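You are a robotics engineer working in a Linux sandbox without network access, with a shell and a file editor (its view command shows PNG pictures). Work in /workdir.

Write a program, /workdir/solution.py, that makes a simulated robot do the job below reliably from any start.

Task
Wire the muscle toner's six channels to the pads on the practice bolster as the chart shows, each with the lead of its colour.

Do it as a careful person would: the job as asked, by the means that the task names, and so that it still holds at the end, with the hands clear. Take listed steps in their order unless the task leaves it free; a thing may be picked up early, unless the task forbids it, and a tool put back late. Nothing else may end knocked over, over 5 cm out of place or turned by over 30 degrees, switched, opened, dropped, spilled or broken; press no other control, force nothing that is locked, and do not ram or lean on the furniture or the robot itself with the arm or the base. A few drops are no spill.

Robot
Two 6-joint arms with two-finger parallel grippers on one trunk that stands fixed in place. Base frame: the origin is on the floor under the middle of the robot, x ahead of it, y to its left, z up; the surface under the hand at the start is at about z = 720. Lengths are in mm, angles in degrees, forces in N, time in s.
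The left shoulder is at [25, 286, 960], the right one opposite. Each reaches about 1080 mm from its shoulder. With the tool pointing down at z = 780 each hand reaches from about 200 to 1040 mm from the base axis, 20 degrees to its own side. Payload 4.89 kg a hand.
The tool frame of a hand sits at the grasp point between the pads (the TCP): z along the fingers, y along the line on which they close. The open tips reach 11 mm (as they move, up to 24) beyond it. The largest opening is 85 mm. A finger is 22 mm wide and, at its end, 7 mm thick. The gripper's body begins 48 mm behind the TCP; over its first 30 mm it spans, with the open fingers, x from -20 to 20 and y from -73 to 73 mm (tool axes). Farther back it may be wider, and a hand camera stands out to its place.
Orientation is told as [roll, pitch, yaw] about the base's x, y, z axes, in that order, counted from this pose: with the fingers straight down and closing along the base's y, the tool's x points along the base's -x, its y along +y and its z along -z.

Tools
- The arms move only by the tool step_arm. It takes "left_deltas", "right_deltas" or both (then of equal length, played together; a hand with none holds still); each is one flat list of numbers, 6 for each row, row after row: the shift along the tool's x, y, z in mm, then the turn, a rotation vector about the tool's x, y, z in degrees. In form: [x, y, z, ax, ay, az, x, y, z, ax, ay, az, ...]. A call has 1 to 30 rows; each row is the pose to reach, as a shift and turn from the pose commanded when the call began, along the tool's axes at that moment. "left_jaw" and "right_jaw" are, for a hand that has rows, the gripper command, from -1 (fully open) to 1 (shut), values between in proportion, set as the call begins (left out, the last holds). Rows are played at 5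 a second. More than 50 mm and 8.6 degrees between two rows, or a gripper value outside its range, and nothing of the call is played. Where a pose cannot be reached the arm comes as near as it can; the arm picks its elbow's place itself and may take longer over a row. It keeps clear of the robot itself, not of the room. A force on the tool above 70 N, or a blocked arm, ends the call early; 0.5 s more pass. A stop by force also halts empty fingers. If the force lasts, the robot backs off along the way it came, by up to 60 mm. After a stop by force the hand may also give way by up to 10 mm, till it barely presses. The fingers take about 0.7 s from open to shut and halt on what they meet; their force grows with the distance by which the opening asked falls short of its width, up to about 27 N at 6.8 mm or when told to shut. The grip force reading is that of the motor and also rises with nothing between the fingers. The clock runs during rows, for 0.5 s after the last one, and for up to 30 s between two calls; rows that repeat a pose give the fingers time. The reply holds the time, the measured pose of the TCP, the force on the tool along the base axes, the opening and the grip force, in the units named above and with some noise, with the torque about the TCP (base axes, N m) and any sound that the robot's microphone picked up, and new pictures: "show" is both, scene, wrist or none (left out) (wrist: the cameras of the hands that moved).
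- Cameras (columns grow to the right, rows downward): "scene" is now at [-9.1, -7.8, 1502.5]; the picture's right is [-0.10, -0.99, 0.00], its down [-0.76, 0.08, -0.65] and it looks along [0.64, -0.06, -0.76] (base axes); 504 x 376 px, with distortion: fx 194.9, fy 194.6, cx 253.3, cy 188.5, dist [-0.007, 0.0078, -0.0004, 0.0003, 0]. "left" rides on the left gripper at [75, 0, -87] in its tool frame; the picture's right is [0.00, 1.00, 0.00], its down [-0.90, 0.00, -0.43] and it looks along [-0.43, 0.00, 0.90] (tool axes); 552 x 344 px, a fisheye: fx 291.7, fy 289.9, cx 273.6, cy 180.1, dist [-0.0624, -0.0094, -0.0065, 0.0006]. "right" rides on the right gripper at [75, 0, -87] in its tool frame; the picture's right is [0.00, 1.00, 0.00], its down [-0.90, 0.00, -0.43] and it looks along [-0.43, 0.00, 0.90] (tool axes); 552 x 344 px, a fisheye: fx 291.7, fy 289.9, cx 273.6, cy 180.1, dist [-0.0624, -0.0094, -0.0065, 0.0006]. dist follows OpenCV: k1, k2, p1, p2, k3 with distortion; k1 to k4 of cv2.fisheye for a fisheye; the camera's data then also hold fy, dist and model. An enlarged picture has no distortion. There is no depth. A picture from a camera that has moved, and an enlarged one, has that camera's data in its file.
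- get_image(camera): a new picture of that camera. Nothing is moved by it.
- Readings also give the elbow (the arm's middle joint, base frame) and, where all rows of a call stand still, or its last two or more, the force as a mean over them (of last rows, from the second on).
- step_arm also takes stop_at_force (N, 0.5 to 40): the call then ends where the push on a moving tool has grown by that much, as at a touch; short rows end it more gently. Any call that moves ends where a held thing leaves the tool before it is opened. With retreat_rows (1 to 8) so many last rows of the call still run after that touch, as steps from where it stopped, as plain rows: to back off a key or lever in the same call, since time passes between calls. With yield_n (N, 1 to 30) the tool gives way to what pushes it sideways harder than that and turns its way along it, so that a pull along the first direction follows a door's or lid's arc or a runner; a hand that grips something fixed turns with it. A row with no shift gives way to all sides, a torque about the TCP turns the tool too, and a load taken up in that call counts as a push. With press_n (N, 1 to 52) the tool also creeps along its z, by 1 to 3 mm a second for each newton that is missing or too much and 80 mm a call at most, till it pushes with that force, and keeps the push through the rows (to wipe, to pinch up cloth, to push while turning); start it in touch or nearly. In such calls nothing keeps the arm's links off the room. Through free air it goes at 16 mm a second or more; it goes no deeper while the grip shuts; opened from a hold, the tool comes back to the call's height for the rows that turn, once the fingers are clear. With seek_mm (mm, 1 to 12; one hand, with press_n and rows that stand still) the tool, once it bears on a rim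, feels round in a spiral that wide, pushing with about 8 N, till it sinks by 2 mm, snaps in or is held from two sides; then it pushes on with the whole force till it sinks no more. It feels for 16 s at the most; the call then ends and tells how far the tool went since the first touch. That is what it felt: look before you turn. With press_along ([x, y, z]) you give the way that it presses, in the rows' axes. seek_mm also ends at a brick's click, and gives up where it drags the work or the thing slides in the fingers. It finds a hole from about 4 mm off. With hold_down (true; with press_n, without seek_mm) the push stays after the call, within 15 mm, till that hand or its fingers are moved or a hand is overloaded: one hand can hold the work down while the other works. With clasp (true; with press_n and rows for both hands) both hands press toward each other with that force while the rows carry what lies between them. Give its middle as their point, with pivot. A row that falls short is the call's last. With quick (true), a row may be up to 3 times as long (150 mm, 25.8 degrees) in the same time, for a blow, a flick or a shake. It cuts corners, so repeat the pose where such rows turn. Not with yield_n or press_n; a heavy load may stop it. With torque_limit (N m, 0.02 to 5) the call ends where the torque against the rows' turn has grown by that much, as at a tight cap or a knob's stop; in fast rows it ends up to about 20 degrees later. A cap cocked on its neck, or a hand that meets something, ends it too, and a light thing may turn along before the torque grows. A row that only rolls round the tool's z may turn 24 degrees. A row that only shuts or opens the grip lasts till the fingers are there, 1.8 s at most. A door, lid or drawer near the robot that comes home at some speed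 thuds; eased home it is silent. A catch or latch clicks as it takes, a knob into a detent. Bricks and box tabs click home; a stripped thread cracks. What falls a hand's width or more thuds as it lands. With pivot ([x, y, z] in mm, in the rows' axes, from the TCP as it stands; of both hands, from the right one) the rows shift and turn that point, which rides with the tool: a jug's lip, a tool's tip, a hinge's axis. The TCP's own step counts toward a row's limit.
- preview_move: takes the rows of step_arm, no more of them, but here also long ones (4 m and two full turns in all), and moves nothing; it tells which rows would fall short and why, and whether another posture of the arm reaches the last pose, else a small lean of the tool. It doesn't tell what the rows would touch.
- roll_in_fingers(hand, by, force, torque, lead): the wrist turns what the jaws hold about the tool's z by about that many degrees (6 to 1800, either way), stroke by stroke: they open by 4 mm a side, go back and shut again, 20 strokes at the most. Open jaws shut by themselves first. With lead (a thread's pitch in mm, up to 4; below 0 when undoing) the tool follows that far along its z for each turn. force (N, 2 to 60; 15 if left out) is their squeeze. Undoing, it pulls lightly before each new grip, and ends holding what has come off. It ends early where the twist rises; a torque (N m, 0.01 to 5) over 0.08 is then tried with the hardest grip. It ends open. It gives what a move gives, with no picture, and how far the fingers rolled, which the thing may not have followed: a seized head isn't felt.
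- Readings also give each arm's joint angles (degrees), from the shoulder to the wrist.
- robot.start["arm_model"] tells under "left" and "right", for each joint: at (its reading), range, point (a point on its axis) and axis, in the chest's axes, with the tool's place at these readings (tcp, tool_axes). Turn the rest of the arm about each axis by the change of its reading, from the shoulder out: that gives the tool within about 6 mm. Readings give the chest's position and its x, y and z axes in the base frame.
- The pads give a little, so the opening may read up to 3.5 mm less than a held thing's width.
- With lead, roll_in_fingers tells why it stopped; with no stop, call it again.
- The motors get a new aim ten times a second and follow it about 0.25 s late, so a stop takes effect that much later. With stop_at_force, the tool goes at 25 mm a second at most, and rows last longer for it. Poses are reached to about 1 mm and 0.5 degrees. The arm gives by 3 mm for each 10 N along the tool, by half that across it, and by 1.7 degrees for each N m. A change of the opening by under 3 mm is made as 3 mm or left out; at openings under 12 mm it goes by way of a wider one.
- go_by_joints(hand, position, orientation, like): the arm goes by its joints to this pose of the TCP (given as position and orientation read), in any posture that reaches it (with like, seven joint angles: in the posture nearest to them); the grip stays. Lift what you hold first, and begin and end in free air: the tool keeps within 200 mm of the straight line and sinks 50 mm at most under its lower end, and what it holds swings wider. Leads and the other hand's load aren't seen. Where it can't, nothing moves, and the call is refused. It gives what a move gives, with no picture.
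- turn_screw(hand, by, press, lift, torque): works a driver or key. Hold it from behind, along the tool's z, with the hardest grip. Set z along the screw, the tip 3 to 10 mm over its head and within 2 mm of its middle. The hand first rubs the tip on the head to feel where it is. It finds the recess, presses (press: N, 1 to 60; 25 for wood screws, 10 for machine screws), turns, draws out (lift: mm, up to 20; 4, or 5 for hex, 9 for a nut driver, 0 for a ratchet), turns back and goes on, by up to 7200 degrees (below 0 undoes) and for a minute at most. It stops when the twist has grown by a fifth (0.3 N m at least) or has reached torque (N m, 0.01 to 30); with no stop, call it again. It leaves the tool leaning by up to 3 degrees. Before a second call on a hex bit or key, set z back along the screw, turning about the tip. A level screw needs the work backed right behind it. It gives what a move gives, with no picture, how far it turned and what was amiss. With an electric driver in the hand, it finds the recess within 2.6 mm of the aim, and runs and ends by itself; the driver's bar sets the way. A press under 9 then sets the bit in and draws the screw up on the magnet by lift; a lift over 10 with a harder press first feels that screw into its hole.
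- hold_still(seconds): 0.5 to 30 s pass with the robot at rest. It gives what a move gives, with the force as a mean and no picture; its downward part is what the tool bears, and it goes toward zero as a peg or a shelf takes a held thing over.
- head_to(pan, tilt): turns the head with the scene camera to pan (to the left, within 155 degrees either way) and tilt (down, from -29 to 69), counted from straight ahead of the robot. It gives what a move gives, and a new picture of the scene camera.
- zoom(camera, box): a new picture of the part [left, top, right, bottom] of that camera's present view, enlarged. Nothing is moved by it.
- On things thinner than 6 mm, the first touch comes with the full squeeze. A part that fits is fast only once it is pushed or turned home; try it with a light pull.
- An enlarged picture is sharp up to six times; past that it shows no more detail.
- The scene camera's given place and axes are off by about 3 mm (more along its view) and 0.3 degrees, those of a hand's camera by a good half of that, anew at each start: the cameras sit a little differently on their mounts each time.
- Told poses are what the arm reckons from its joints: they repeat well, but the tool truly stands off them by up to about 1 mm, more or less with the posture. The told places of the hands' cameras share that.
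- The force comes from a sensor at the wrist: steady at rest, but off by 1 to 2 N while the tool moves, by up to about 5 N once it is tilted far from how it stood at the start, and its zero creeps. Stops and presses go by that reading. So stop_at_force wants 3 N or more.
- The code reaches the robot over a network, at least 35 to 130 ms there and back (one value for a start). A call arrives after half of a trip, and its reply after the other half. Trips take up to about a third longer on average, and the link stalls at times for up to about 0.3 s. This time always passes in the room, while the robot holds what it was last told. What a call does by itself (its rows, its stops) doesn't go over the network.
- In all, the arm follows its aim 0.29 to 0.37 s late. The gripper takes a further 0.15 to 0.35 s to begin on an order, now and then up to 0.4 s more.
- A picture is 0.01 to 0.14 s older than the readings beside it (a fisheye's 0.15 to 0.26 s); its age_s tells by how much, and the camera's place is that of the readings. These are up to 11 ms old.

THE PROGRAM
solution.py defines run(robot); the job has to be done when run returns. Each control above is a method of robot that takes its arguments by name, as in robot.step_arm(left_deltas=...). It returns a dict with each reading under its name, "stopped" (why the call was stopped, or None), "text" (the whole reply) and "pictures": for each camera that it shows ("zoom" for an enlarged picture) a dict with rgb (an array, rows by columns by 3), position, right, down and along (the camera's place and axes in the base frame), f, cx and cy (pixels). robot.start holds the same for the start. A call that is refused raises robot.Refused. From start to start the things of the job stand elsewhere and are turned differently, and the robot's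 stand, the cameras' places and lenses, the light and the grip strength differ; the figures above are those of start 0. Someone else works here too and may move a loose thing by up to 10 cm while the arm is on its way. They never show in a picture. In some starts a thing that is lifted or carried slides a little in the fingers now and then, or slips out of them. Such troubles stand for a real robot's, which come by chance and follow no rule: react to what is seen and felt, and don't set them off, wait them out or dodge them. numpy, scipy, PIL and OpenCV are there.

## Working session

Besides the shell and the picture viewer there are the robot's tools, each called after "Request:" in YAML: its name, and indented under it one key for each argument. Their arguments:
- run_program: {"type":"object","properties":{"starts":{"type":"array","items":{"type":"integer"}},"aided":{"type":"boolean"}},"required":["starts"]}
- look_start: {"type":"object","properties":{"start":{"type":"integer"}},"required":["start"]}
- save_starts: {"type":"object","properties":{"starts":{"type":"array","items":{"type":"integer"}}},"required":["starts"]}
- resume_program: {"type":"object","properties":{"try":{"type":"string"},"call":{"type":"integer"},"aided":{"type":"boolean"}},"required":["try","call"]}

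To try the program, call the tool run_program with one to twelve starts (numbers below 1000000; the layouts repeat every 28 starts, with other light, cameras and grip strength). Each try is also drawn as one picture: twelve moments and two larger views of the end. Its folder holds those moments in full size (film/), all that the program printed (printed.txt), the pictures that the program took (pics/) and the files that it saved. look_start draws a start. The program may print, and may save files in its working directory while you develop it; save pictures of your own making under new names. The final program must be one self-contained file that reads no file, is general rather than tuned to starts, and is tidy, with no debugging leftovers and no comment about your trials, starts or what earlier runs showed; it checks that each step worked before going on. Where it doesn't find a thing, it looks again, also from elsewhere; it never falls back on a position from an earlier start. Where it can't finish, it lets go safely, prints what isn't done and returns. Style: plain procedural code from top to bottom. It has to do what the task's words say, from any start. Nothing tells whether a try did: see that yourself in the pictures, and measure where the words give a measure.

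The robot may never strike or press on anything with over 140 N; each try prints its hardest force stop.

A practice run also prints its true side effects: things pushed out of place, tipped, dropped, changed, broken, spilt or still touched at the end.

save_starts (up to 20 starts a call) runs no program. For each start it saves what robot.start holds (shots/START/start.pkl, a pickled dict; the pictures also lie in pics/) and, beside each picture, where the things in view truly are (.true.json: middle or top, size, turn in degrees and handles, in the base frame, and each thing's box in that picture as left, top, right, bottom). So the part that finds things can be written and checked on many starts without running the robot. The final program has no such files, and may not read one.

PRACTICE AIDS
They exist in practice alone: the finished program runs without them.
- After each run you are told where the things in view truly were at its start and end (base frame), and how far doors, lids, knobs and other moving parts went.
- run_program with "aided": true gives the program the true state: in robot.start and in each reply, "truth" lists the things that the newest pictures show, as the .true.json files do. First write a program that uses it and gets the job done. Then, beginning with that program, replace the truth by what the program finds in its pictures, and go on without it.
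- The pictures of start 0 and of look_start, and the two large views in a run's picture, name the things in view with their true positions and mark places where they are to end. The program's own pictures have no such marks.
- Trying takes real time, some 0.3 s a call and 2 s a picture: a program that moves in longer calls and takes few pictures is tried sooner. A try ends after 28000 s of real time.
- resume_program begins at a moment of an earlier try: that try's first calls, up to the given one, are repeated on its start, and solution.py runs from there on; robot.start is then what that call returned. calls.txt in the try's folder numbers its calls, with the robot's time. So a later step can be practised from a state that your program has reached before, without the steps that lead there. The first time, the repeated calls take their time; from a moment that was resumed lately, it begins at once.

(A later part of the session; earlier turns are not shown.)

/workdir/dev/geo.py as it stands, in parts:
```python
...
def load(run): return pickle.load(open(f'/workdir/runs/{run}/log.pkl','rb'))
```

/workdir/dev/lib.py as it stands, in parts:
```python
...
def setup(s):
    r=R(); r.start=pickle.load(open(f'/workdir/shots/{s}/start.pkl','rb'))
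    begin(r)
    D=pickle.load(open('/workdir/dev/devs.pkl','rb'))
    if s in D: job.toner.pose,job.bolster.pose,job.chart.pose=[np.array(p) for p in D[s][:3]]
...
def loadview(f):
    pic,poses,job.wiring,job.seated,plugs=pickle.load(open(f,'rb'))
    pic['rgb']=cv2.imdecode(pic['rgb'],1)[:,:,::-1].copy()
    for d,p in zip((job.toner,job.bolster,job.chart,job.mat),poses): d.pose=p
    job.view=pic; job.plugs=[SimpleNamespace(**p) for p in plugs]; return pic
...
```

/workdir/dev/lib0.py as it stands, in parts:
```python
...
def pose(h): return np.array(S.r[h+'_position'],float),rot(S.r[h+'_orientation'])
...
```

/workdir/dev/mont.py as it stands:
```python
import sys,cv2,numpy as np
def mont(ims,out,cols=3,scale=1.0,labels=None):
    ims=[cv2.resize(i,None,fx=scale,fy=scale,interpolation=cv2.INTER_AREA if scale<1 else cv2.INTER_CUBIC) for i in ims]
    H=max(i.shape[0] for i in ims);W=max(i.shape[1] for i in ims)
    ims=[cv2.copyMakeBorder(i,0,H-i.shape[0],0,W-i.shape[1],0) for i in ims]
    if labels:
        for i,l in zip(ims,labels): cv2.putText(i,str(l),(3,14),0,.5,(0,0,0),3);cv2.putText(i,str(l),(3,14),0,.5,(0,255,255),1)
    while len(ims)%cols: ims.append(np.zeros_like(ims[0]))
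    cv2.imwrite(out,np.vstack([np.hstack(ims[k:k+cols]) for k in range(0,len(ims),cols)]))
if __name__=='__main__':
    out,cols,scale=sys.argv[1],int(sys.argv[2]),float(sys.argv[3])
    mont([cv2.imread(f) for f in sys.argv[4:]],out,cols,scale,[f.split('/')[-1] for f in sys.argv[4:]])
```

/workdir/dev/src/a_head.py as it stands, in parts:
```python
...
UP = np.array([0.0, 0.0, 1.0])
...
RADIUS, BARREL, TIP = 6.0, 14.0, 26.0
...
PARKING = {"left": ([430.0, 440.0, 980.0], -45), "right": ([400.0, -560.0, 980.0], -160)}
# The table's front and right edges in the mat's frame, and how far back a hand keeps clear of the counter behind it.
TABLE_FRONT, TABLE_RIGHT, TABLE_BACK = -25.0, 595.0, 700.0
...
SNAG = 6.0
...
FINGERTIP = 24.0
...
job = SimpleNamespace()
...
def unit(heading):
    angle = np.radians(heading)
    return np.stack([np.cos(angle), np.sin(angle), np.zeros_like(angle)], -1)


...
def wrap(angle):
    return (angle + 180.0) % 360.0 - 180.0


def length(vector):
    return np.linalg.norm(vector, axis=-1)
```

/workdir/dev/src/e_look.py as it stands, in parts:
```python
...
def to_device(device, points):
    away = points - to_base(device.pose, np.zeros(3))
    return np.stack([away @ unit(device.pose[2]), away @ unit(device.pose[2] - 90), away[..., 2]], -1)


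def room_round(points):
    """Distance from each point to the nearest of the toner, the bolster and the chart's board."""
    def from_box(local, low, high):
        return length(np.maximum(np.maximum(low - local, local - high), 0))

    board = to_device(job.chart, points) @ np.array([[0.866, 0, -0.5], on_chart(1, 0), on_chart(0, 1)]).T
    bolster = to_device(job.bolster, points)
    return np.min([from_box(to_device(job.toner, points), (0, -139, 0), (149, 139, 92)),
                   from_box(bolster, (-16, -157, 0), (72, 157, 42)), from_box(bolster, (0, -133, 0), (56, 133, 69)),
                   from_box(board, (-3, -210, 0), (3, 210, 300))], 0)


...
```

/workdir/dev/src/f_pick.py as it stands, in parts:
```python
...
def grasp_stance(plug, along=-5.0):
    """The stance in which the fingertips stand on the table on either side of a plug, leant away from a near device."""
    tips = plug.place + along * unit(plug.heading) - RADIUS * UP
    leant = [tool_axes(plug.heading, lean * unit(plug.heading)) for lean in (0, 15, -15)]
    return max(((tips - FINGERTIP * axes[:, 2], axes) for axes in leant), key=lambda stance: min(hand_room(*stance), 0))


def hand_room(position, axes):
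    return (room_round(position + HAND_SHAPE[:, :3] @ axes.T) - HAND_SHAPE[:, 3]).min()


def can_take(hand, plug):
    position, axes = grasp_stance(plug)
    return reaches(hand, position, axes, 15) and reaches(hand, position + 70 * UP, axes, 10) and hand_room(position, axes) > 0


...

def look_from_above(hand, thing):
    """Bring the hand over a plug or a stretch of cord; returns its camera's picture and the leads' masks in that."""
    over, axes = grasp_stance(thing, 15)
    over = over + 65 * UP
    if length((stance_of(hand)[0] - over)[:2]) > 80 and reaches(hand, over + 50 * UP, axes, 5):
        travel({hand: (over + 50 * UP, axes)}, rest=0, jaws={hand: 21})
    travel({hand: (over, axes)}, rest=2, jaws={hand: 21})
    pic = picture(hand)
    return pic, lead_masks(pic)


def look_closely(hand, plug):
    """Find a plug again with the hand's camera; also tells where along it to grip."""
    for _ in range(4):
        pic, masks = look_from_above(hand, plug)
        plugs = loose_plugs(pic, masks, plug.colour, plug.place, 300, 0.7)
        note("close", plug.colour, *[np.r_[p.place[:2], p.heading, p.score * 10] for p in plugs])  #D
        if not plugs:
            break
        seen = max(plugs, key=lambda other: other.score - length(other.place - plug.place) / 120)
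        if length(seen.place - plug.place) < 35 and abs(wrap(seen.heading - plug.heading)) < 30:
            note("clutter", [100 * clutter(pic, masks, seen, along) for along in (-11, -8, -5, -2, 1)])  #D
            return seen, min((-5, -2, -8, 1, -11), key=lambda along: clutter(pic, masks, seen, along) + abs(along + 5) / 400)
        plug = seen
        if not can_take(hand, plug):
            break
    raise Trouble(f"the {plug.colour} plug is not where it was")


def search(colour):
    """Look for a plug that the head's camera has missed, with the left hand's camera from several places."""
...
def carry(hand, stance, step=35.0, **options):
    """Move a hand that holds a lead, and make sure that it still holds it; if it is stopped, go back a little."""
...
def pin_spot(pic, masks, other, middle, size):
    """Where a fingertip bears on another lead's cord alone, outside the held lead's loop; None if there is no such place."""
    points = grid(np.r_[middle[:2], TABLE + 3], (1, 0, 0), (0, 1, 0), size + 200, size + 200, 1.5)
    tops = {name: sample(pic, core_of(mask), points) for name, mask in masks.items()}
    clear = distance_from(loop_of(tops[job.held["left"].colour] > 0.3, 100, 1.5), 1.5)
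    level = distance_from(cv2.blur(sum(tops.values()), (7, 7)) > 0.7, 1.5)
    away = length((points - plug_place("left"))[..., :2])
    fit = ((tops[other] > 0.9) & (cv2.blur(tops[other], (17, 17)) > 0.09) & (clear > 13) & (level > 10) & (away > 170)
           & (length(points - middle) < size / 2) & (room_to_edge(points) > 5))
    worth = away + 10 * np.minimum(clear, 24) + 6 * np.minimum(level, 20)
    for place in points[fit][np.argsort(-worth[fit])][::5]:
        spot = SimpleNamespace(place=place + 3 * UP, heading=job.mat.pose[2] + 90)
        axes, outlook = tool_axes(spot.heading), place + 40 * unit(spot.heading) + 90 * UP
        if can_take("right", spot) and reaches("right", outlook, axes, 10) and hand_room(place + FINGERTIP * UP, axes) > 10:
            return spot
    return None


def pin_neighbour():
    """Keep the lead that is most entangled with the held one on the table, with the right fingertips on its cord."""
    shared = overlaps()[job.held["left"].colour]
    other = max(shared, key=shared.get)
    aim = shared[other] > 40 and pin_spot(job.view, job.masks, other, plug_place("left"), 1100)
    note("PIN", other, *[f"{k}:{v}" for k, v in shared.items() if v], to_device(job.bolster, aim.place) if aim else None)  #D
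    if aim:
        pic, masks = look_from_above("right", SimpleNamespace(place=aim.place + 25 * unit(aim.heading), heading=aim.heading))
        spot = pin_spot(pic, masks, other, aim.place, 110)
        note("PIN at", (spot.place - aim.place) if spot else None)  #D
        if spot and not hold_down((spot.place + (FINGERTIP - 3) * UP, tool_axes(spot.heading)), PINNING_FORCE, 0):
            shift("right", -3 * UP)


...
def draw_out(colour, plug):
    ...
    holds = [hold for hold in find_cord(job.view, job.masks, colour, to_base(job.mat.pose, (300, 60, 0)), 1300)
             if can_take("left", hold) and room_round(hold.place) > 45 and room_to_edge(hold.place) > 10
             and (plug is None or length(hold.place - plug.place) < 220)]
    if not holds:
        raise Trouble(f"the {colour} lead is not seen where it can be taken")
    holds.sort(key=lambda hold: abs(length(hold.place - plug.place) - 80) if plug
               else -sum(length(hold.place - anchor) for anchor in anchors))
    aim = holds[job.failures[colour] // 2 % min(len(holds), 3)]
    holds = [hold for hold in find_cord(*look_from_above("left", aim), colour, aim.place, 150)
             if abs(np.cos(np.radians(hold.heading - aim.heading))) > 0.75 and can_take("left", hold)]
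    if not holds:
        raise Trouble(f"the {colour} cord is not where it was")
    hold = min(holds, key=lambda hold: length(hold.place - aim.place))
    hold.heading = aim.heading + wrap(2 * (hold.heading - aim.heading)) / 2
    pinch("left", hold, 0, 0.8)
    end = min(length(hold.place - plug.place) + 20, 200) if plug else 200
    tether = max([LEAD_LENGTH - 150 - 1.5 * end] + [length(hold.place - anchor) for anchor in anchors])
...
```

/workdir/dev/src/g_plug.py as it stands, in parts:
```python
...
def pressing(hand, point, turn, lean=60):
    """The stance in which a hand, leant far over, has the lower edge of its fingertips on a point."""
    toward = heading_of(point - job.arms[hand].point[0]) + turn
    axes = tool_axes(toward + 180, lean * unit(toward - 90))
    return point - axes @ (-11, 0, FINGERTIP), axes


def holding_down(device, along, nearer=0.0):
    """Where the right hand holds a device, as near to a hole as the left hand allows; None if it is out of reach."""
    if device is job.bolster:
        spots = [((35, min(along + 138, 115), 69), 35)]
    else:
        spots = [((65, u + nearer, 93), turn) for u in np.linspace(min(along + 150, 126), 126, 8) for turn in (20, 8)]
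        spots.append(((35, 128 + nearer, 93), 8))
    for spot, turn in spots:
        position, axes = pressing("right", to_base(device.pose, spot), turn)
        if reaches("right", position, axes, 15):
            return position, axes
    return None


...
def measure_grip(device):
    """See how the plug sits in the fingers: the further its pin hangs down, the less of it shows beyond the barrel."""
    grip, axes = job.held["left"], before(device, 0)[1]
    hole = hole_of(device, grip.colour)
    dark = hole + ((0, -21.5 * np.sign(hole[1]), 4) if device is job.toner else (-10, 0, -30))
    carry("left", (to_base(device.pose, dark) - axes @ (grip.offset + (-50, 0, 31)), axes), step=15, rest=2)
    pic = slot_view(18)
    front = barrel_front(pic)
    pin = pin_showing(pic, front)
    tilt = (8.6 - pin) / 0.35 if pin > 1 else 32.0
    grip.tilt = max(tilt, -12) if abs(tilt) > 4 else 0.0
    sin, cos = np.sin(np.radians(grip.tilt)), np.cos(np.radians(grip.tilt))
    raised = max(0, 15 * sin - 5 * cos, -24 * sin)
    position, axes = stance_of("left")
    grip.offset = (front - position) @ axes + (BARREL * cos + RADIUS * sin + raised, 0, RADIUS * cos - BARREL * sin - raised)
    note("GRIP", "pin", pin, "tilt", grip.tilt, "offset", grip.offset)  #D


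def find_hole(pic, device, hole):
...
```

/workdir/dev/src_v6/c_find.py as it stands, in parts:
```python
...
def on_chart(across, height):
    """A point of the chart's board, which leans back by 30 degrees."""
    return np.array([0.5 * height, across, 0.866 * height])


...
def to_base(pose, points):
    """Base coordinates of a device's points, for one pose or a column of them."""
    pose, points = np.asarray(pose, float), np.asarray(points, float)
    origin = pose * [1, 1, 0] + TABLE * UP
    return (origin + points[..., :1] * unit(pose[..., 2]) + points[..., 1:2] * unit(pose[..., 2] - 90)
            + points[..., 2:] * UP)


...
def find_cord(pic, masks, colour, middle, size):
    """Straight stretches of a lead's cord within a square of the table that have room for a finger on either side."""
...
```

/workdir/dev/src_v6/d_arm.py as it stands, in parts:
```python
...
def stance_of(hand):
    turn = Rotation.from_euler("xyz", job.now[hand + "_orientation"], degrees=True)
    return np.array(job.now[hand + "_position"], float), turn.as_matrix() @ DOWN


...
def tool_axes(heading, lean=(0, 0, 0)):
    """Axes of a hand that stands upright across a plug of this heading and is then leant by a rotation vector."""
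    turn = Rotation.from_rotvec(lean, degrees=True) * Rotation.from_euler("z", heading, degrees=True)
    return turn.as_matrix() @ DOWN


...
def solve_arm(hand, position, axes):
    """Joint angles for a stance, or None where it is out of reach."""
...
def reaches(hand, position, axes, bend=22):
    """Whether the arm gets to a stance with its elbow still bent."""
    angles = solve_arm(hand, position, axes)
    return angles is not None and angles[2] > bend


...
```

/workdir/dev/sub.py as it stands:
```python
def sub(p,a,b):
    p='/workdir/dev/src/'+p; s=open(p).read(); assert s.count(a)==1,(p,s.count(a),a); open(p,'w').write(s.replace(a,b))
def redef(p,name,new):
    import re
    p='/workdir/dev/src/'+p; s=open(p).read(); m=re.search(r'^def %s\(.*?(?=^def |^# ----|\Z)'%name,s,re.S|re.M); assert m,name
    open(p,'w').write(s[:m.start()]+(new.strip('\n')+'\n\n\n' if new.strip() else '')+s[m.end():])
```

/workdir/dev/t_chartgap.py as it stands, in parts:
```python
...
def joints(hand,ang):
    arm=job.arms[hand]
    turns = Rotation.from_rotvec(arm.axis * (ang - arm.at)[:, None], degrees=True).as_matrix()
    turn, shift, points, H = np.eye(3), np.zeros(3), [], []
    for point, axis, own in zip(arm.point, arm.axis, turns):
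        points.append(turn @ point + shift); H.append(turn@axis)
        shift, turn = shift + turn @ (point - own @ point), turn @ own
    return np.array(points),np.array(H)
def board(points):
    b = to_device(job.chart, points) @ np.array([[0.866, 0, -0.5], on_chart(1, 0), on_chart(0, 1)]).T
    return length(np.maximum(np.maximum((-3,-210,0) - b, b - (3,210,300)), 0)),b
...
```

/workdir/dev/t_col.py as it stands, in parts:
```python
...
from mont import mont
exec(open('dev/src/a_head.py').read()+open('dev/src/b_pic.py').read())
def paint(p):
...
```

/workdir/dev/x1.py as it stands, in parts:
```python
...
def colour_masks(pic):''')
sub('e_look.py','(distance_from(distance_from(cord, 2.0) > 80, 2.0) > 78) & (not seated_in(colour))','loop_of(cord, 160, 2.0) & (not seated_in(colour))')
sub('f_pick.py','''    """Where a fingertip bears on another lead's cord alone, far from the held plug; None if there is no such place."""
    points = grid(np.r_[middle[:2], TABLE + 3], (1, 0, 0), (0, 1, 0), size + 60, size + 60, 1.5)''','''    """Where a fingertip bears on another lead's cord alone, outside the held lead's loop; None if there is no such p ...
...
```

```bash
cd /workdir && cat > dev/t_cg2.py <<'EOF'
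exec(open('/workdir/dev/t_chartgap.py').read().split("if __name__")[0])
FV=pickle.load(open('/workdir/dev/firstviews.pkl','rb'))
for s in sorted(FV):
    loadview(FV[s])
    out=[]
    for h in job.toner.holes:
        st=holding_down(job.toner,h[1])
        if st is None: out.append('  -'); continue
        P,_=joints('right',solve_arm('right',*st)); out.append('%3.0f(u%.0f)'%(board(P)[0][3],to_device(job.toner,st[0]+st[1]@(-11,0,FINGERTIP))[1]))
    print(s,job.toner.pose.round(),job.chart.pose.round(),*out)
for s in (12,13,14,6):
    loadview(FV[s]); print(s)
    for inward in (65,50,35):
      for turn in (20,14,8):
        o=[]
        for u in (43,60,86,105,126):
            st=pressing('right',to_base(job.toner.pose,(inward,u,93)),turn); a=solve_arm('right',*st)
            o.append('   -   ' if a is None else '%3.0f/%3.0f'%(board(joints('right',a)[0])[0][3],a[2]))
        print('  ',inward,turn,*o)
EOF
python dev/t_cg2.py
```

```text
0 [958. 373. -48.] [998.  26. -43.] 169(u114) 169(u114) 139(u126) 139(u126) 139(u126) 139(u126)
1 [930. 315. -41.] [898. -49. -35.] 144(u66) 116(u85) 124(u126) 124(u126) 124(u126) 124(u126)
2 [960. 413. -47.] [966.  64. -35.]   -   -   -   -   -   -
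3 [946. 239. -47.] [ 982. -125.  -47.] 155(u42) 159(u86) 164(u126) 164(u126) 164(u126) 164(u126)
4 [977. 347. -45.] [996. 116. -46.] 102(u126) 109(u114) 102(u126) 102(u126) 102(u126) 102(u126)
5 [944. 371. -51.] [989.  18. -53.] 148(u102) 148(u97) 118(u126) 118(u126) 118(u126) 118(u126)
6 [970. 354. -49.] [1005.   71.  -50.] 122(u114) 119(u109) 101(u126) 101(u126) 101(u126) 101(u126)
7 [949. 403. -45.] [911.  94. -45.] 102(u128) 102(u128) 102(u128) 102(u128) 102(u128) 102(u128)
8 [943. 304. -44.] [943.  -2. -36.] 141(u66) 113(u86) 123(u126) 123(u126) 123(u126) 123(u126)
9 [971. 338. -46.] [1043.   95.  -56.] 114(u114) 123(u103) 125(u126) 125(u126) 125(u126) 125(u126)
10 [955. 286. -45.] [968. -72. -46.] 164(u66) 132(u85) 135(u126) 135(u126) 135(u126) 135(u126)
11 [977. 346. -45.] [1004.   40.  -38.] 133(u126) 159(u114) 133(u126) 133(u126) 133(u126) 133(u126)
12 [970. 350. -46.] [942.  57. -44.]  95(u114)  95(u114)  64(u126)  64(u126)  64(u126)  64(u126)
13 [933. 299. -45.] [972.  -9. -59.] 106(u54)  70(u86)  85(u126)  85(u126)  85(u126)  85(u126)
14 [977. 343. -47.] [967.  31. -54.]  90(u114)  90(u114)  58(u126)  58(u126)  58(u126)  58(u126)
15 [949. 278. -44.] [980.  46. -42.] 113(u54) 102(u85) 135(u126) 135(u126) 135(u126) 135(u126)
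16 [955. 405. -43.] [1000.  138.  -37.]   -   -   -   -   -   -
17 [957. 283. -46.] [982. -40. -54.] 129(u66)  94(u85) 102(u126) 102(u126) 102(u126) 102(u126)
18 [925. 400. -49.] [1024.  102.  -42.] 183(u102) 183(u103) 168(u126) 168(u126) 168(u126) 168(u126)
19 [929. 388. -46.] [967.   9. -45.] 171(u102) 171(u103) 139(u126) 139(u126) 139(u126) 139(u126)
12
   65 20    -       -       -       -     64/ 22
   65 14    -       -       -       -     79/ 26
   65 8    -       -       -     94/ 10  96/ 28
   50 20    -       -       -       -     72/ 23
   50 14    -       -       -     86/  7  88/ 27
   50 8    -       -       -    103/ 13 105/ 29
   35 20    -       -       -       -     81/ 25
   35 14    -       -       -     96/ 10  97/ 28
   35 8    -       -       -    113/ 15 114/ 30
13
   65 20    -     72/ 16  70/ 33  75/ 42  85/ 49
   65 14    -     88/ 21  86/ 36  90/ 44  99/ 51
   65 8 108/  5 105/ 24 103/ 37 106/ 45 113/ 52
   50 20    -     81/ 18  79/ 34  83/ 43  92/ 50
   50 14    -     97/ 23  95/ 37  99/ 45 107/ 52
   50 8 117/ 10 114/ 25 112/ 38 115/ 46 121/ 53
   35 20    -     91/ 20  88/ 35  92/ 43 100/ 51
   35 14 109/  7 107/ 24 105/ 38 107/ 45 115/ 53
   35 8 126/ 12 124/ 27 122/ 39 124/ 47 130/ 54
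14
   65 20    -       -       -       -     58/ 22
   65 14    -       -       -       -     74/ 25
   65 8    -       -       -     91/  9  91/ 28
   50 20    -       -       -       -     67/ 23
   50 14    -       -       -     83/  6  83/ 27
   50 8    -       -       -    100/ 12 100/ 29
   35 20    -       -       -       -     76/ 24
   35 14    -       -       -     93/  9  92/ 28
   35 8    -       -       -    110/ 14 109/ 30
6
   65 20    -       -       -       -    101/ 23
   65 14    -       -       -    103/  6 114/ 27
   65 8    -       -       -    118/ 12 128/ 29
   50 20    -       -       -       -    107/ 24
   50 14    -       -       -    110/  8 121/ 27
   50 8    -       -       -    126/ 13 135/ 29
   35 20    -       -       -       -    114/ 24
   35 14    -       -       -    118/ 10 128/ 28
   35 8    -       -       -    134/ 14 143/ 30
```

```bash
cd /workdir && grep -n -B6 -A3 "other arm" runs/051_start59/log.txt | cut -c1-260 | head -70; grep -c "other arm" runs/04[89]*/log.txt runs/051*/log.txt; cat dev/lg.sh; cat dev/t_pin.py
```

```text
197-320#147   shift left [0.0, 0.0, 1.5] at [477.5, -308.1, 745.8] F [-0.5, -0.6, 0.6] w 15.6 
198-322#148   shift left [0.0, 0.0, 0.0] at [477.5, -308.1, 745.9] F [-0.7, -0.6, 0.7] w 12.0 
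199-322#148 PICK left blue along -5.0 raised 0.5 width 12.0 offset [-4.9, -0.0, 19.4]
200-324#149   move left [478.0, -308.0, 776.0] off [0.2, 0.0, 0.5] [-0.0, -0.0, 176.0] F [0.2, -0.4, -0.5] w 12.0 j7 -133.5 
201-324#149 PIN orange orange:1532 [427.0, 204.4, 6.0]
202-330#150   move right [883.0, -422.0, 858.0] off [-2.5, -0.3, 0.6] [15.0, 0.0, 44.0] F [0.0, -0.9, 0.2] w 20.8 j7 -56.9 
203:331#151   move right [883.0, -422.0, 808.0] off [-2.5, -0.6, 50.8] [15.0, 0.0, 44.0] F [-0.3, -0.8, 0.3] w 20.8 j7 -56.8 right hand out of reach, approached as far as the arm can: row 1 (row 1: the arm would meet the other arm; sho
204-331#151 TROUBLE work_on a hand was held up on its way
205-338#153   move right [400.0, -560.0, 980.0] off [-0.5, 0.3, -0.5] [0.0, -0.0, -160.0] F [0.3, 0.4, 0.9] w 20.8 j7 116.5 
206-345#155   move left [472.0, -308.0, 784.0] off [0.9, 0.3, 0.4] [-0.0, -0.0, 43.0] F [-0.5, 0.0, -0.4] w 12.0 j7 94.1 
--
386-664#298   shift left [-0.0, -0.0, -12.3] at [556.8, -296.7, 744.7] F [0.0, -0.4, 1.2] w 15.6 stopped in row 4 (left hand): the force on the tool changed by as much as was asked; the commanded pose now li
387-665#299   shift left [0.0, 0.0, 1.5] at [557.0, -296.6, 745.8] F [0.3, -0.6, 0.4] w 15.6 
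388-667#300   shift left [0.0, 0.0, 0.0] at [557.0, -296.6, 745.8] F [0.1, -0.6, 0.4] w 12.4 
389-667#300 PICK left orange along -5.0 raised 0.7 width 12.4 offset [-5.0, 0.0, 19.1]
390-669#301   move left [557.0, -297.0, 776.0] off [0.0, -0.1, 0.6] [0.0, 0.0, 152.0] F [-0.7, -0.3, -0.7] w 12.4 j7 -161.7 
391-669#301 PIN purple purple:4176 [323.6, 159.2, 6.0]
392:673#302   move right [837.0, -307.0, 858.0] off [-225.5, -129.6, 63.6] [2.0, -7.0, -60.0] F [-0.2, 0.2, 0.0] w 20.8 j7 46.0 right hand out of reach, approached as far as the arm can: row 13 (row 13: the arm would meet the other arm; s
393-673#302 TROUBLE work_on a hand was held up on its way
394-676#304   move right [400.0, -560.0, 980.0] off [-0.9, 0.7, 1.1] [0.0, 0.0, -160.0] F [0.1, 0.4, 0.1] w 20.8 j7 116.7 
395-684#306   move left [557.0, -257.0, 784.0] off [0.4, 0.1, -0.7] [-0.0, 0.0, 43.0] F [-0.5, -0.7, -0.1] w 12.4 j7 87.1 
runs/048_start28/log.txt:0
runs/048_start35/log.txt:0
runs/048_start38/log.txt:0
runs/048_start44/log.txt:0
runs/048_start45/log.txt:0
runs/048_start47/log.txt:0
runs/049_start29/log.txt:0
runs/049_start31/log.txt:2
runs/049_start32/log.txt:0
runs/049_start33/log.txt:0
runs/049_start34/log.txt:0
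runs/049_start36/log.txt:0
runs/049_start37/log.txt:0
runs/051_start30/log.txt:0
runs/051_start39/log.txt:0
runs/051_start40/log.txt:0
runs/051_start41/log.txt:0
runs/051_start42/log.txt:0
runs/051_start43/log.txt:0
runs/051_start59/log.txt:2
#!/bin/bash
# key lines of a try's log
for r in "$@"; do echo "== $r"; grep -v '  move\|  shift\|   push\|  plug \| fit \|locate\|likeness\| mat \|clutter\| close \| touch \| front \| hole \| seats \| lay \| refit ' /workdir/runs/$r/log.txt | sed 's/ the left tool went.*//; s/ offset.*//; s/^[0-9]*#//' | cut -c1-170; done
exec(open('/workdir/dev/lib.py').read())
import time
setup(1); ims=[]; lab=[]
for r in sorted(glob.glob('/workdir/runs/04[89]_start*')):
    run=r.split('/')[-1]; L=open(r+'/log.txt').read().splitlines()
    fs={int(f.split('_')[-1][:-4]):f for f in glob.glob(r+'/view_*.pkl')}
    for i,l in enumerate(L):
        m=re.search(r'#(\d+) PIN (\w+) .*?(\[.*\])',l)
        if not m or m.group(2)=='at': continue
        c=int(m.group(1)); other=m.group(2)
        p=loadview(fs[max(k for k in fs if k<c)]); job.masks=lead_masks(p)
        old=to_base(job.bolster.pose,eval(m.group(3)))
        col=[x for x in L[:i] if 'PICK' in x][-1].split()[3]
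        pl=np.array(eval(re.search(r'move left (\[.*?\])',L[i-1]).group(1)))
        job.now=dict(job.now,left_position=pl); job.held['left']=SimpleNamespace(colour=col,offset=np.array([0,0,19.]))
        t=time.time(); aim=pin_spot(p,job.masks,other,plug_place('left'),1100); t=time.time()-t
        d=length(aim.place-old) if aim else 999
        print(run,c,col,other,round(d),round(t,2))
        if d>15:
            im=topview(p,None,(450,450),(360,560),1.3)
            def px(q): q=to_device(job.mat,q); return (int((q[1]-450+180)/1.3),int((450+280-q[0])/1.3))
            cv2.circle(im,px(old),9,(0,0,0),1); cv2.circle(im,px(pl),14,(255,255,255),1)
            if aim: cv2.circle(im,px(aim.place),9,(255,0,255),2)
            ims.append(im); lab.append(f'{run[-2:]} {c} {col} {other}')
mont(ims,'/workdir/v/a.png',6,1,lab)
```

```bash
cd /workdir && grep -n -B3 -A1 "other arm" runs/049_start31/log.txt | cut -c1-230; for r in runs/049_start31 runs/051_start59 runs/048_start38 runs/051_start43 runs/048_start45; do echo $r; grep -B1 -A1 " PIN [a-z]* .*\[" $r/log.txt | grep -v "PIN at" | grep -v '^--' | cut -c1-90 | head -40; done
```

```text
42-52#27 touch [-0.2, 0.3, 0.6]
43-54#28   shift right [0.0, 0.0, 0.0] at [890.6, -513.4, 747.1] F [-3.7, 0.8, 12.9] w 0.0 
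44-59#29   move left [526.0, -252.0, 859.0] off [0.0, -0.1, -0.2] [0.0, 0.0, 142.0] F [0.1, -0.4, -0.3] w 12.0 j7 -172.2 
45:67#30   move left [524.0, -249.0, 1190.0] off [1.3, -0.9, -155.9] [2.0, 5.0, 142.0] F [-0.4, 0.3, -0.4] w 12.0 j7 -172.1 left hand out of reach, approached as far as the arm can: row 6 (row 6: the arm would meet the other arm; 
46-67#30 TROUBLE work_on the left hand was held up on its way
--
297-462#221 touch [0.1, -0.1, 0.8]
298-464#222   shift right [0.0, 0.0, 0.0] at [810.5, -346.2, 747.4] F [-3.0, -0.6, 11.9] w 0.0 
299-469#223   move left [514.0, -241.0, 859.0] off [0.0, -0.0, -0.1] [-0.0, 0.0, -44.0] F [-0.7, -0.1, 0.6] w 12.0 j7 1.6 
300:479#224   move left [513.0, -239.0, 1187.0] off [0.4, -0.3, -93.2] [-1.0, -7.0, -44.0] F [-1.1, -0.3, -0.1] w 12.0 j7 1.8 left hand out of reach, approached as far as the arm can: row 8 (row 8: the arm would meet the other arm
301-479#224 TROUBLE work_on the left hand was held up on its way
runs/049_start31
41#22   move left [493.0, -284.0, 774.0] off [-0.3, 0.2, 0.3] [-0.0, 0.0, 140.0] F [0.4, 0
41#22 PIN blue blue:2100 [481.8, 252.1, 6.0]
47#23   move right [883.0, -495.0, 859.0] off [-0.1, 1.2, 0.9] [-0.0, -0.0, 45.0] F [0.4, 
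49#24   move right [883.0, -495.0, 809.0] off [-0.1, -0.9, -0.4] [0.0, 0.0, 45.0] F [0.3, 
51#26   move right [891.0, -514.0, 762.0] off [-0.3, 0.2, 0.2] [-0.0, -0.0, 45.0] F [0.4, 
166#82   move left [405.0, -239.0, 774.0] off [-0.1, 0.0, 0.2] [0.0, 0.0, 164.0] F [-0.3, 
166#82 PIN green green:3496 [209.3, 143.0, 6.0]
172#83   move right [777.0, -221.0, 859.0] off [-0.1, 0.5, 0.3] [0.0, 0.0, 45.0] F [-0.4, 
174#84   move right [777.0, -221.0, 809.0] off [0.2, -0.7, -0.1] [-0.0, -0.0, 45.0] F [0.3
175#86   move right [740.0, -226.0, 762.0] off [0.1, -0.5, 0.4] [0.0, 0.0, 45.0] F [0.6, 0
451#216   move left [488.0, -267.0, 774.0] off [-0.1, -1.1, 0.2] [-0.0, 0.0, -44.0] F [-0.
451#216 PIN purple red:1660 yellow:820 purple:6856 orange:1040 [334.3, 169.3, 6.0]
457#217   move right [838.0, -326.0, 858.0] off [-0.1, 0.3, -0.3] [-15.0, 0.0, 45.0] F [0.
459#218   move right [838.0, -326.0, 808.0] off [0.2, -0.5, 0.1] [-15.0, 0.0, 45.0] F [1.2
460#220   move right [810.0, -346.0, 762.0] off [0.0, -0.1, -0.1] [-0.0, 0.0, 45.0] F [1.1
594#277   move left [558.0, -296.0, 774.0] off [0.1, -0.1, 0.3] [0.0, -0.0, 152.0] F [-0.3
594#277 PIN red red:13532 green:1096 purple:3480 [379.7, 210.6, 6.0]
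600#278   move right [842.0, -392.0, 859.0] off [-0.2, -0.0, -0.4] [-0.0, 0.0, 45.0] F [0.
602#279   move right [842.0, -392.0, 809.0] off [0.2, 0.9, 0.4] [0.0, 0.0, 45.0] F [1.0, -
604#281   move right [808.0, -409.0, 762.0] off [0.5, -0.8, 0.8] [-0.0, 0.0, 45.0] F [0.7,
933#436   move left [466.0, -71.0, 775.0] off [-0.2, -0.1, 0.0] [-0.0, 0.0, -104.0] F [-0.
933#436 PIN purple red:4976 yellow:412 purple:5004 [351.2, 182.7, 6.0]
939#437   move right [840.0, -348.0, 858.0] off [0.1, 0.8, 0.7] [-15.0, 0.0, 45.0] F [1.7,
940#438   move right [840.0, -348.0, 808.0] off [0.1, -1.0, -0.4] [-15.0, -0.0, 45.0] F [1
942#440   move right [809.0, -371.0, 762.0] off [0.2, 0.2, 0.1] [-0.0, -0.0, 45.0] F [1.5,
1228#573   move left [553.0, -24.0, 774.0] off [0.2, -0.1, 0.1] [0.0, -0.0, 124.0] F [-0.6
1228#573 PIN purple yellow:252 purple:4048 [352.6, 191.3, 6.0]
1234#574   move right [839.0, -359.0, 859.0] off [-0.3, 0.4, 0.4] [-0.0, 0.0, 45.0] F [1.5
1236#575   move right [839.0, -359.0, 809.0] off [0.4, 0.4, 0.1] [0.0, -0.0, 45.0] F [1.3,
1238#577   move right [799.0, -379.0, 762.0] off [-0.5, -0.4, 0.1] [-0.0, 0.0, 45.0] F [2.
1467#694   move left [590.0, -217.0, 774.0] off [0.1, -0.2, 0.9] [-0.0, 0.0, 148.0] F [-0.
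1467#694 PIN yellow yellow:6340 [379.1, 161.6, 6.0]
1474#695   move right [877.0, -358.0, 859.0] off [-0.6, 0.5, 0.1] [-0.0, 0.0, 45.0] F [1.0
1475#696   move right [877.0, -358.0, 809.0] off [0.5, -0.0, 0.7] [-0.0, -0.0, 45.0] F [0.
1477#698   move right [845.0, -383.0, 762.0] off [0.0, 0.2, -0.5] [0.0, -0.0, 45.0] F [1.7
runs/051_start59
49#22   move left [491.0, -286.0, 776.0] off [-0.2, 0.4, 0.8] [0.0, 0.0, 140.0] F [-0.9, -
49#22 PIN blue blue:2168 [398.3, 281.4, 6.0]
55#23   move right [803.0, -449.0, 859.0] off [-0.2, -0.1, 0.0] [0.0, 0.0, 45.0] F [-0.5, 
57#24   move right [803.0, -449.0, 809.0] off [-0.2, -0.4, -0.5] [-0.0, -0.0, 45.0] F [0.2
59#26   move right [819.0, -510.0, 762.0] off [0.2, 0.8, 0.0] [0.0, 0.0, 45.0] F [-0.4, -0
324#149   move left [478.0, -308.0, 776.0] off [0.2, 0.0, 0.5] [-0.0, -0.0, 176.0] F [0.2,
324#149 PIN orange orange:1532 [427.0, 204.4, 6.0]
330#150   move right [883.0, -422.0, 858.0] off [-2.5, -0.3, 0.6] [15.0, 0.0, 44.0] F [0.0
438#202   move left [554.0, -244.0, 776.0] off [-0.3, 0.4, 0.0] [0.0, 0.0, 144.0] F [-0.6,
438#202 PIN orange purple:184 orange:15012 [334.6, 184.8, 6.0]
446#203   move right [826.0, -333.0, 858.0] off [-0.1, -0.2, 0.3] [-15.0, 0.0, 45.0] F [-0
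448#204   move right [826.0, -333.0, 808.0] off [-0.6, -0.2, 0.3] [-15.0, 0.0, 45.0] F [0.
451#206   move right [807.0, -367.0, 762.0] off [0.5, 0.4, -0.5] [0.0, -0.0, 45.0] F [0.1,
669#301   move left [557.0, -297.0, 776.0] off [0.0, -0.1, 0.6] [0.0, 0.0, 152.0] F [-0.7,
669#301 PIN purple purple:4176 [323.6, 159.2, 6.0]
673#302   move right [837.0, -307.0, 858.0] off [-225.5, -129.6, 63.6] [2.0, -7.0, -60.0] 
772#350   move left [500.0, -138.0, 776.0] off [0.0, -0.2, 0.4] [-0.0, 0.0, 168.0] F [-0.5
772#350 PIN purple purple:168 [340.3, 186.1, 6.0]
778#351   move right [829.0, -338.0, 858.0] off [0.2, -0.2, -0.1] [-15.0, 0.0, 45.0] F [-0
780#352   move right [829.0, -338.0, 808.0] off [0.4, -0.0, 0.8] [-15.0, -0.0, 45.0] F [-0
782#354   move right [804.0, -371.0, 762.0] off [0.2, 0.3, -0.5] [-0.0, 0.0, 45.0] F [0.5,
1080#488   move left [504.0, -70.0, 776.0] off [-0.3, 0.3, -0.4] [-0.0, 0.0, -100.0] F [-0
1080#488 PIN purple yellow:1524 purple:3512 [341.7, 192.8, 6.0]
1086#489   move right [828.0, -348.0, 859.0] off [0.2, 0.1, -0.5] [0.0, 0.0, 45.0] F [0.3,
1088#490   move right [828.0, -348.0, 809.0] off [0.3, 0.1, 0.6] [0.0, 0.0, 45.0] F [0.3, 
1090#492   move right [798.0, -377.0, 762.0] off [0.3, -0.2, -0.5] [-0.0, -0.0, 45.0] F [0
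runs/048_start38
43#22   move left [490.0, -110.0, 775.0] off [0.1, -0.1, 0.3] [-0.0, -0.0, 108.0] F [0.4, 
43#22 PIN blue blue:232 [435.3, 370.2, 6.0]
50#23   move right [776.0, -457.0, 859.0] off [-0.3, 0.8, 0.4] [0.0, 0.0, 45.0] F [0.0, -0
51#24   move right [776.0, -457.0, 809.0] off [0.1, -0.6, -0.2] [0.0, -0.0, 45.0] F [-1.1,
53#26   move right [751.0, -490.0, 762.0] off [0.2, 0.1, -0.3] [-0.0, 0.0, 45.0] F [-0.3, 
272#122   move left [534.0, -232.0, 775.0] off [-0.5, 0.1, 0.5] [-0.0, -0.0, 127.0] F [0.3
272#122 PIN orange orange:208 [445.2, 322.9, 6.0]
279#123   move right [818.0, -431.0, 859.0] off [0.0, 0.4, 0.2] [0.0, 0.0, 45.0] F [0.3, -
503#215   move left [570.0, -175.0, 776.0] off [-0.2, 0.1, -0.1] [0.0, -0.0, 148.0] F [0.4
503#215 PIN orange purple:28 orange:104 [445.6, 330.2, 6.0]
510#216   move right [812.0, -437.0, 859.0] off [-0.5, 0.2, -0.5] [0.0, 0.0, 45.0] F [-0.4
runs/051_start43
47#22   move left [506.0, -174.0, 775.0] off [0.3, -0.2, -0.2] [0.0, 0.0, 128.0] F [0.2, -
47#22 PIN green green:2340 orange:1072 [396.9, 276.0, 6.0]
54#23   move right [800.0, -357.0, 859.0] off [0.2, 0.5, 0.0] [0.0, 0.0, 45.0] F [-0.1, 0.
56#24   move right [800.0, -357.0, 809.0] off [0.2, -0.6, 0.3] [0.0, -0.0, 45.0] F [0.0, 0
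58#26   move right [775.0, -395.0, 762.0] off [-0.1, -0.2, 0.1] [-0.0, 0.0, 45.0] F [0.1, 
287#126   move left [483.0, -251.0, 776.0] off [0.1, 0.0, 0.3] [-0.0, 0.0, -180.0] F [-0.4
287#126 PIN orange orange:4344 [392.3, 324.9, 6.0]
293#127   move right [761.0, -388.0, 859.0] off [-0.3, 0.2, -0.3] [0.0, 0.0, 45.0] F [-0.1
295#128   move right [761.0, -388.0, 809.0] off [0.2, -0.2, 0.2] [-0.0, -0.0, 45.0] F [0.1
297#130   move right [723.0, -422.0, 762.0] off [0.4, -0.4, 0.3] [-0.0, -0.0, 45.0] F [0.2
551#243   move left [555.0, -156.0, 775.0] off [0.3, 0.0, 0.4] [-0.0, -0.0, 128.0] F [-0.1
551#243 PIN red red:3172 purple:332 [547.1, 217.3, 6.0]
557#244   move right [946.0, -424.0, 859.0] off [0.1, 0.8, 0.4] [-0.0, 0.0, 45.0] F [-0.6,
559#245   move right [946.0, -424.0, 809.0] off [0.1, -0.5, -0.6] [0.0, -0.0, 45.0] F [-0.
561#247   move right [923.0, -447.0, 762.0] off [-0.3, 0.6, 0.6] [-0.0, 0.0, 45.0] F [-0.3
806#349   move left [646.0, -263.0, 775.0] off [0.0, 0.0, 0.4] [-0.0, 0.0, 152.0] F [-0.1,
806#349 PIN purple purple:2880 [426.9, 204.0, 6.0]
813#350   move right [871.0, -329.0, 859.0] off [-0.1, 0.4, -0.5] [0.0, 0.0, 45.0] F [-0.6
814#351   move right [871.0, -329.0, 809.0] off [-0.1, 0.7, 0.5] [0.0, -0.0, 46.0] F [0.5,
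817#353   move right [846.0, -362.0, 762.0] off [-0.0, -0.7, -0.3] [-0.0, -0.0, 45.0] F [0
runs/048_start45
252#120   move left [621.0, -224.0, 775.0] off [-0.6, -0.3, 0.9] [0.0, 0.0, 132.0] F [-0.1
252#120 PIN orange purple:48 orange:256 [510.4, 309.9, 6.0]
258#121   move right [848.0, -465.0, 859.0] off [0.1, -0.1, -0.7] [0.0, -0.0, 45.0] F [-0.
260#122   move right [848.0, -465.0, 809.0] off [-0.5, -0.3, 0.4] [-0.0, 0.0, 45.0] F [-0.
262#124   move right [822.0, -507.0, 762.0] off [-0.0, 0.8, -0.4] [0.0, -0.0, 45.0] F [0.1
933#426   move left [686.0, -173.0, 776.0] off [-0.3, 0.0, 0.7] [0.0, -0.0, 136.0] F [0.1,
933#426 PIN purple purple:1216 [498.7, 236.3, 6.0]
939#427   move right [893.0, -406.0, 859.0] off [-0.8, 0.1, 0.0] [0.0, 0.0, 45.0] F [-0.1,
941#428   move right [893.0, -406.0, 809.0] off [0.9, -0.1, -0.3] [-0.0, -0.0, 45.0] F [0.
943#430   move right [871.0, -445.0, 762.0] off [0.2, 0.8, 0.4] [0.0, 0.0, 45.0] F [0.8, -
```

```bash
cd /workdir && cp -r dev/src dev/src_v7 && cat > /tmp/e.py <<'EOF'
import sys; sys.path.insert(0,'/workdir/dev')
from sub import *
redef('d_arm.py','solve_arm','''
def arm_pose(arm, angles):
    """The places and the axes of an arm's joints at these angles, and the stance of its hand."""
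    turns = Rotation.from_rotvec(arm.axis * (angles - arm.at)[:, None], degrees=True).as_matrix()
    turn, offset, points, hinges = np.eye(3), np.zeros(3), [], []
    for point, axis, own in zip(arm.point, arm.axis, turns):
        points.append(turn @ point + offset)
        hinges.append(turn @ axis)
        offset, turn = offset + turn @ (point - own @ point), turn @ own
    return np.array(points), np.array(hinges), turn @ arm.tcp + offset, turn @ arm.axes


def solve_arm(hand, position, axes):
    """Joint angles for a stance, or None where it is out of reach."""
    arm = job.arms[hand]
    angles = arm.at.copy()
    for _ in range(40):
        points, hinges, tcp, tool = arm_pose(arm, angles)
        error = np.r_[position - tcp, 200 * np.cross(tool[:, 2], axes[:, 2])]
        if length(error) < 0.5:
            angles[5] = wrap(angles[5] + Rotation.from_matrix(axes @ tool.T).as_rotvec(degrees=True) @ hinges[5])
            return angles
        slope = np.hstack([np.cross(hinges, tcp - points), 200 * hinges])[:5]
        change = np.degrees(np.linalg.solve(slope @ slope.T + 100 * np.eye(5), slope @ error))
        angles[:5] = np.clip(angles[:5] + change * min(1, 20 / abs(change).max()), *arm.limits[:5].T)
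    return None


def wrist_place(hand, position, axes):
    return arm_pose(job.arms[hand], solve_arm(hand, position, axes))[0][3]
''')
redef('e_look.py','room_round','''
def from_box(points, low, high):
    return length(np.maximum(np.maximum(low - points, points - high), 0))


def room_to_chart(points):
    board = to_device(job.chart, points) @ np.array([[0.866, 0, -0.5], on_chart(1, 0), on_chart(0, 1)]).T
    return from_box(board, (-3, -210, 0), (3, 210, 300))


def room_round(points):
    """Distance from each point to the nearest of the toner, the bolster and the chart's board."""
    toner, bolster = to_device(job.toner, points), to_device(job.bolster, points)
    return np.min([from_box(toner, (0, -139, 0), (149, 139, 92)), room_to_chart(points),
                   from_box(bolster, (-16, -157, 0), (72, 157, 42)), from_box(bolster, (0, -133, 0), (56, 133, 69))], 0)
''')
sub('g_plug.py','''    """Where the right hand holds a device, as near to a hole as the left hand allows; None if it is out of reach."""''',
'''    """Where the right hand holds a device, as near to a hole as the left hand and the chart allow; None if out of reach."""''')
sub('g_plug.py','''    for spot, turn in spots:
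        position, axes = pressing("right", to_base(device.pose, spot), turn)
        if reaches("right", position, axes, 15):
            return position, axes
    return None
''','''    stances = [pressing("right", to_base(device.pose, spot), turn) for spot, turn in spots]
    return max((stance for stance in stances if reaches("right", *stance, 15)), default=None,
               key=lambda stance: min(room_to_chart(wrist_place("right", *stance)), 85))
''')
sub('f_pick.py','''def hand_room(position, axes):''','''def outlook(thing, ahead=15.0):
    """The stance from which a hand's camera looks down on a plug or a stretch of cord."""
    position, axes = grasp_stance(thing, ahead)
    return position + 65 * UP, axes


def hand_room(position, axes):''')
sub('f_pick.py','''    return reaches(hand, position, axes, 15) and reaches(hand, position + 70 * UP, axes, 10) and hand_room(position, axes) > 0
''','''    return (min(hand_room(position, axes), hand_room(*outlook(plug))) > 0
            and reaches(hand, position, axes, 15) and reaches(hand, position + 70 * UP, axes, 10))
''')
sub('f_pick.py','''def look_from_above(hand, thing):
    """Bring the hand over a plug or a stretch of cord; returns its camera's picture and the leads' masks in that."""
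    over, axes = grasp_stance(thing, 15)
    over = over + 65 * UP
''','''def look_from_above(hand, over, axes):
    """Bring the hand down to an outlook; returns its camera's picture and the leads' masks in that."""
''')
sub('f_pick.py','look_from_above(hand, plug)','look_from_above(hand, *outlook(plug))')
sub('f_pick.py','''find_cord(*look_from_above("left", aim), colour''','''find_cord(*look_from_above("left", *outlook(aim)), colour''')
sub('f_pick.py','''        axes, outlook = tool_axes(spot.heading), place + 40 * unit(spot.heading) + 90 * UP
        if can_take("right", spot) and reaches("right", outlook, axes, 10) and hand_room(place + FINGERTIP * UP, axes) > 10:
''','''        stances = (place + FINGERTIP * UP, tool_axes(spot.heading)), outlook(spot, 40)
        if all(hand_room(*stance) > 12 and reaches("right", *stance, 12) for stance in stances):
''')
sub('f_pick.py','''        pic, masks = look_from_above("right", SimpleNamespace(place=aim.place + 25 * unit(aim.heading), heading=aim.heading))
''','''        position, axes = stance_of("left")
        if position[1] < CLEAR_OF_RIGHT_ARM:
            carry("left", (np.array([position[0], CLEAR_OF_RIGHT_ARM, position[2] + 20]), axes), rest=0, stop_at_force=SNAG)
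        pic, masks = look_from_above("right", *outlook(aim, 40))
''')
sub('a_head.py','''# The table's front''','''# The left hand leaves the right arm room to work as long as its y is above this.
CLEAR_OF_RIGHT_ARM = -240.0
# The table's front''')
EOF
python /tmp/e.py && dev/build.sh && python dev/t_cg2.py | head -20; sed -i "s#04\[89\]_start\*')#04[89]_start*')+glob.glob('/workdir/runs/051_start*')#" dev/t_pin.py; python dev/t_pin.py | awk '$5>15'
```

```text
1517 solution.py
0 [958. 373. -48.] [998.  26. -43.] 169(u114) 169(u114) 139(u126) 139(u126) 139(u126) 139(u126)
1 [930. 315. -41.] [898. -49. -35.] 144(u66) 116(u85) 124(u126) 124(u126) 124(u126) 124(u126)
2 [960. 413. -47.] [966.  64. -35.]   -   -   -   -   -   -
3 [946. 239. -47.] [ 982. -125.  -47.] 155(u42) 159(u86) 164(u126) 164(u126) 164(u126) 164(u126)
4 [977. 347. -45.] [996. 116. -46.] 102(u126) 109(u114) 102(u126) 102(u126) 102(u126) 102(u126)
5 [944. 371. -51.] [989.  18. -53.] 148(u102) 148(u97) 118(u126) 118(u126) 118(u126) 118(u126)
6 [970. 354. -49.] [1005.   71.  -50.] 122(u114) 119(u109) 101(u126) 101(u126) 101(u126) 101(u126)
7 [949. 403. -45.] [911.  94. -45.] 102(u128) 102(u128) 102(u128) 102(u128) 102(u128) 102(u128)
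8 [943. 304. -44.] [943.  -2. -36.] 141(u66) 113(u86) 123(u126) 123(u126) 123(u126) 123(u126)
9 [971. 338. -46.] [1043.   95.  -56.] 114(u114) 123(u103) 125(u126) 125(u126) 125(u126) 125(u126)
10 [955. 286. -45.] [968. -72. -46.] 164(u66) 132(u85) 135(u126) 135(u126) 135(u126) 135(u126)
11 [977. 346. -45.] [1004.   40.  -38.] 133(u126) 159(u114) 133(u126) 133(u126) 133(u126) 133(u126)
12 [970. 350. -46.] [942.  57. -44.]  95(u114)  95(u114)  96(u126)  96(u126)  96(u126)  96(u126)
13 [933. 299. -45.] [972.  -9. -59.] 106(u54) 103(u86)  85(u126)  85(u126)  85(u126)  85(u126)
14 [977. 343. -47.] [967.  31. -54.]  90(u114)  90(u114)  91(u126)  91(u126)  91(u126)  91(u126)
15 [949. 278. -44.] [980.  46. -42.] 113(u54) 102(u85) 135(u126) 135(u126) 135(u126) 135(u126)
16 [955. 405. -43.] [1000.  138.  -37.]   -   -   -   -   -   -
17 [957. 283. -46.] [982. -40. -54.] 129(u66)  94(u85) 102(u126) 102(u126) 102(u126) 102(u126)
18 [925. 400. -49.] [1024.  102.  -42.] 183(u102) 183(u103) 168(u126) 168(u126) 168(u126) 168(u126)
19 [929. 388. -46.] [967.   9. -45.] 171(u102) 171(u103) 139(u126) 139(u126) 139(u126) 139(u126)
048_start35 464 yellow purple 999 0.24
048_start35 501 purple yellow 205 0.27
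048_start47 22 green orange 275 0.24
049_start31 277 orange red 999 0.26
049_start31 694 purple yellow 999 0.3
049_start32 434 yellow purple 999 0.26
051_start59 301 orange purple 31 0.28
```

```bash
cd /workdir && cat > dev/t_pin2.py <<'EOF'
exec(open('/workdir/dev/lib.py').read())
setup(1)
for r in sorted(glob.glob('/workdir/runs/049_start31')+glob.glob('/workdir/runs/051_start59')):
    run=r.split('/')[-1]; L=open(r+'/log.txt').read().splitlines()
    fs={int(f.split('_')[-1][:-4]):f for f in glob.glob(r+'/view_*.pkl')}
    for i,l in enumerate(L):
        m=re.search(r'#(\d+) PIN (\w+) .*?(\[.*\])',l)
        if not m or m.group(2)=='at': continue
        c=int(m.group(1)); other=m.group(2)
        p=loadview(fs[max(k for k in fs if k<c)])
        old=to_base(job.bolster.pose,eval(m.group(3))); h=job.mat.pose[2]+90
        o=[]
        for lean in (0,15,-15):
            ax=tool_axes(h,lean*unit(h)); pos=old+40*unit(h)-RADIUS*UP-FINGERTIP*ax[:,2]
            o.append([round(hand_room(pos+z*UP,ax)) for z in (0,65,115)])
        print(run,c,o,round(hand_room(old+21*UP,tool_axes(h))),job.chart.pose.round())
EOF
python dev/t_pin2.py
```

```text
049_start31 22 [[54, 69, 72], [90, 93, 86], [48, 59, 64]] 92 [ 982. -137.  -47.]
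049_start31 82 [[45, 77, 102], [22, 54, 79], [57, 87, 112]] 54 [ 982. -137.  -47.]
049_start31 216 [[-19, 0, 4], [-31, -17, -1], [-2, 4, 16]] 19 [ 982. -137.  -48.]
049_start31 277 [[18, 20, 27], [4, 18, 19], [21, 28, 41]] 54 [ 982. -137.  -47.]
049_start31 436 [[-8, 2, 13], [-25, -9, 0], [-2, 14, 21]] 32 [ 982. -137.  -48.]
049_start31 573 [[1, 9, 22], [-17, -1, 7], [6, 23, 28]] 41 [ 982. -137.  -47.]
049_start31 694 [[-28, -27, -8], [-44, -31, -29], [-28, -9, -7]] 11 [ 982. -139.  -47.]
051_start59 22 [[78, 91, 91], [76, 85, 90], [93, 92, 97]] 117 [ 982. -133.  -48.]
051_start59 149 [[-2, 13, 13], [19, 25, 21], [15, 15, 16]] 38 [ 982. -133.  -48.]
051_start59 202 [[-4, 14, 18], [-18, -3, 11], [9, 19, 30]] 35 [ 982. -133.  -48.]
051_start59 301 [[-20, -10, 5], [-32, -16, -10], [-8, 2, 16]] 13 [ 982. -133.  -48.]
051_start59 350 [[-4, 11, 18], [-19, -4, 9], [7, 19, 30]] 36 [ 982. -133.  -48.]
051_start59 488 [[4, 17, 26], [-12, 3, 14], [13, 26, 35]] 44 [ 982. -133.  -48.]
```

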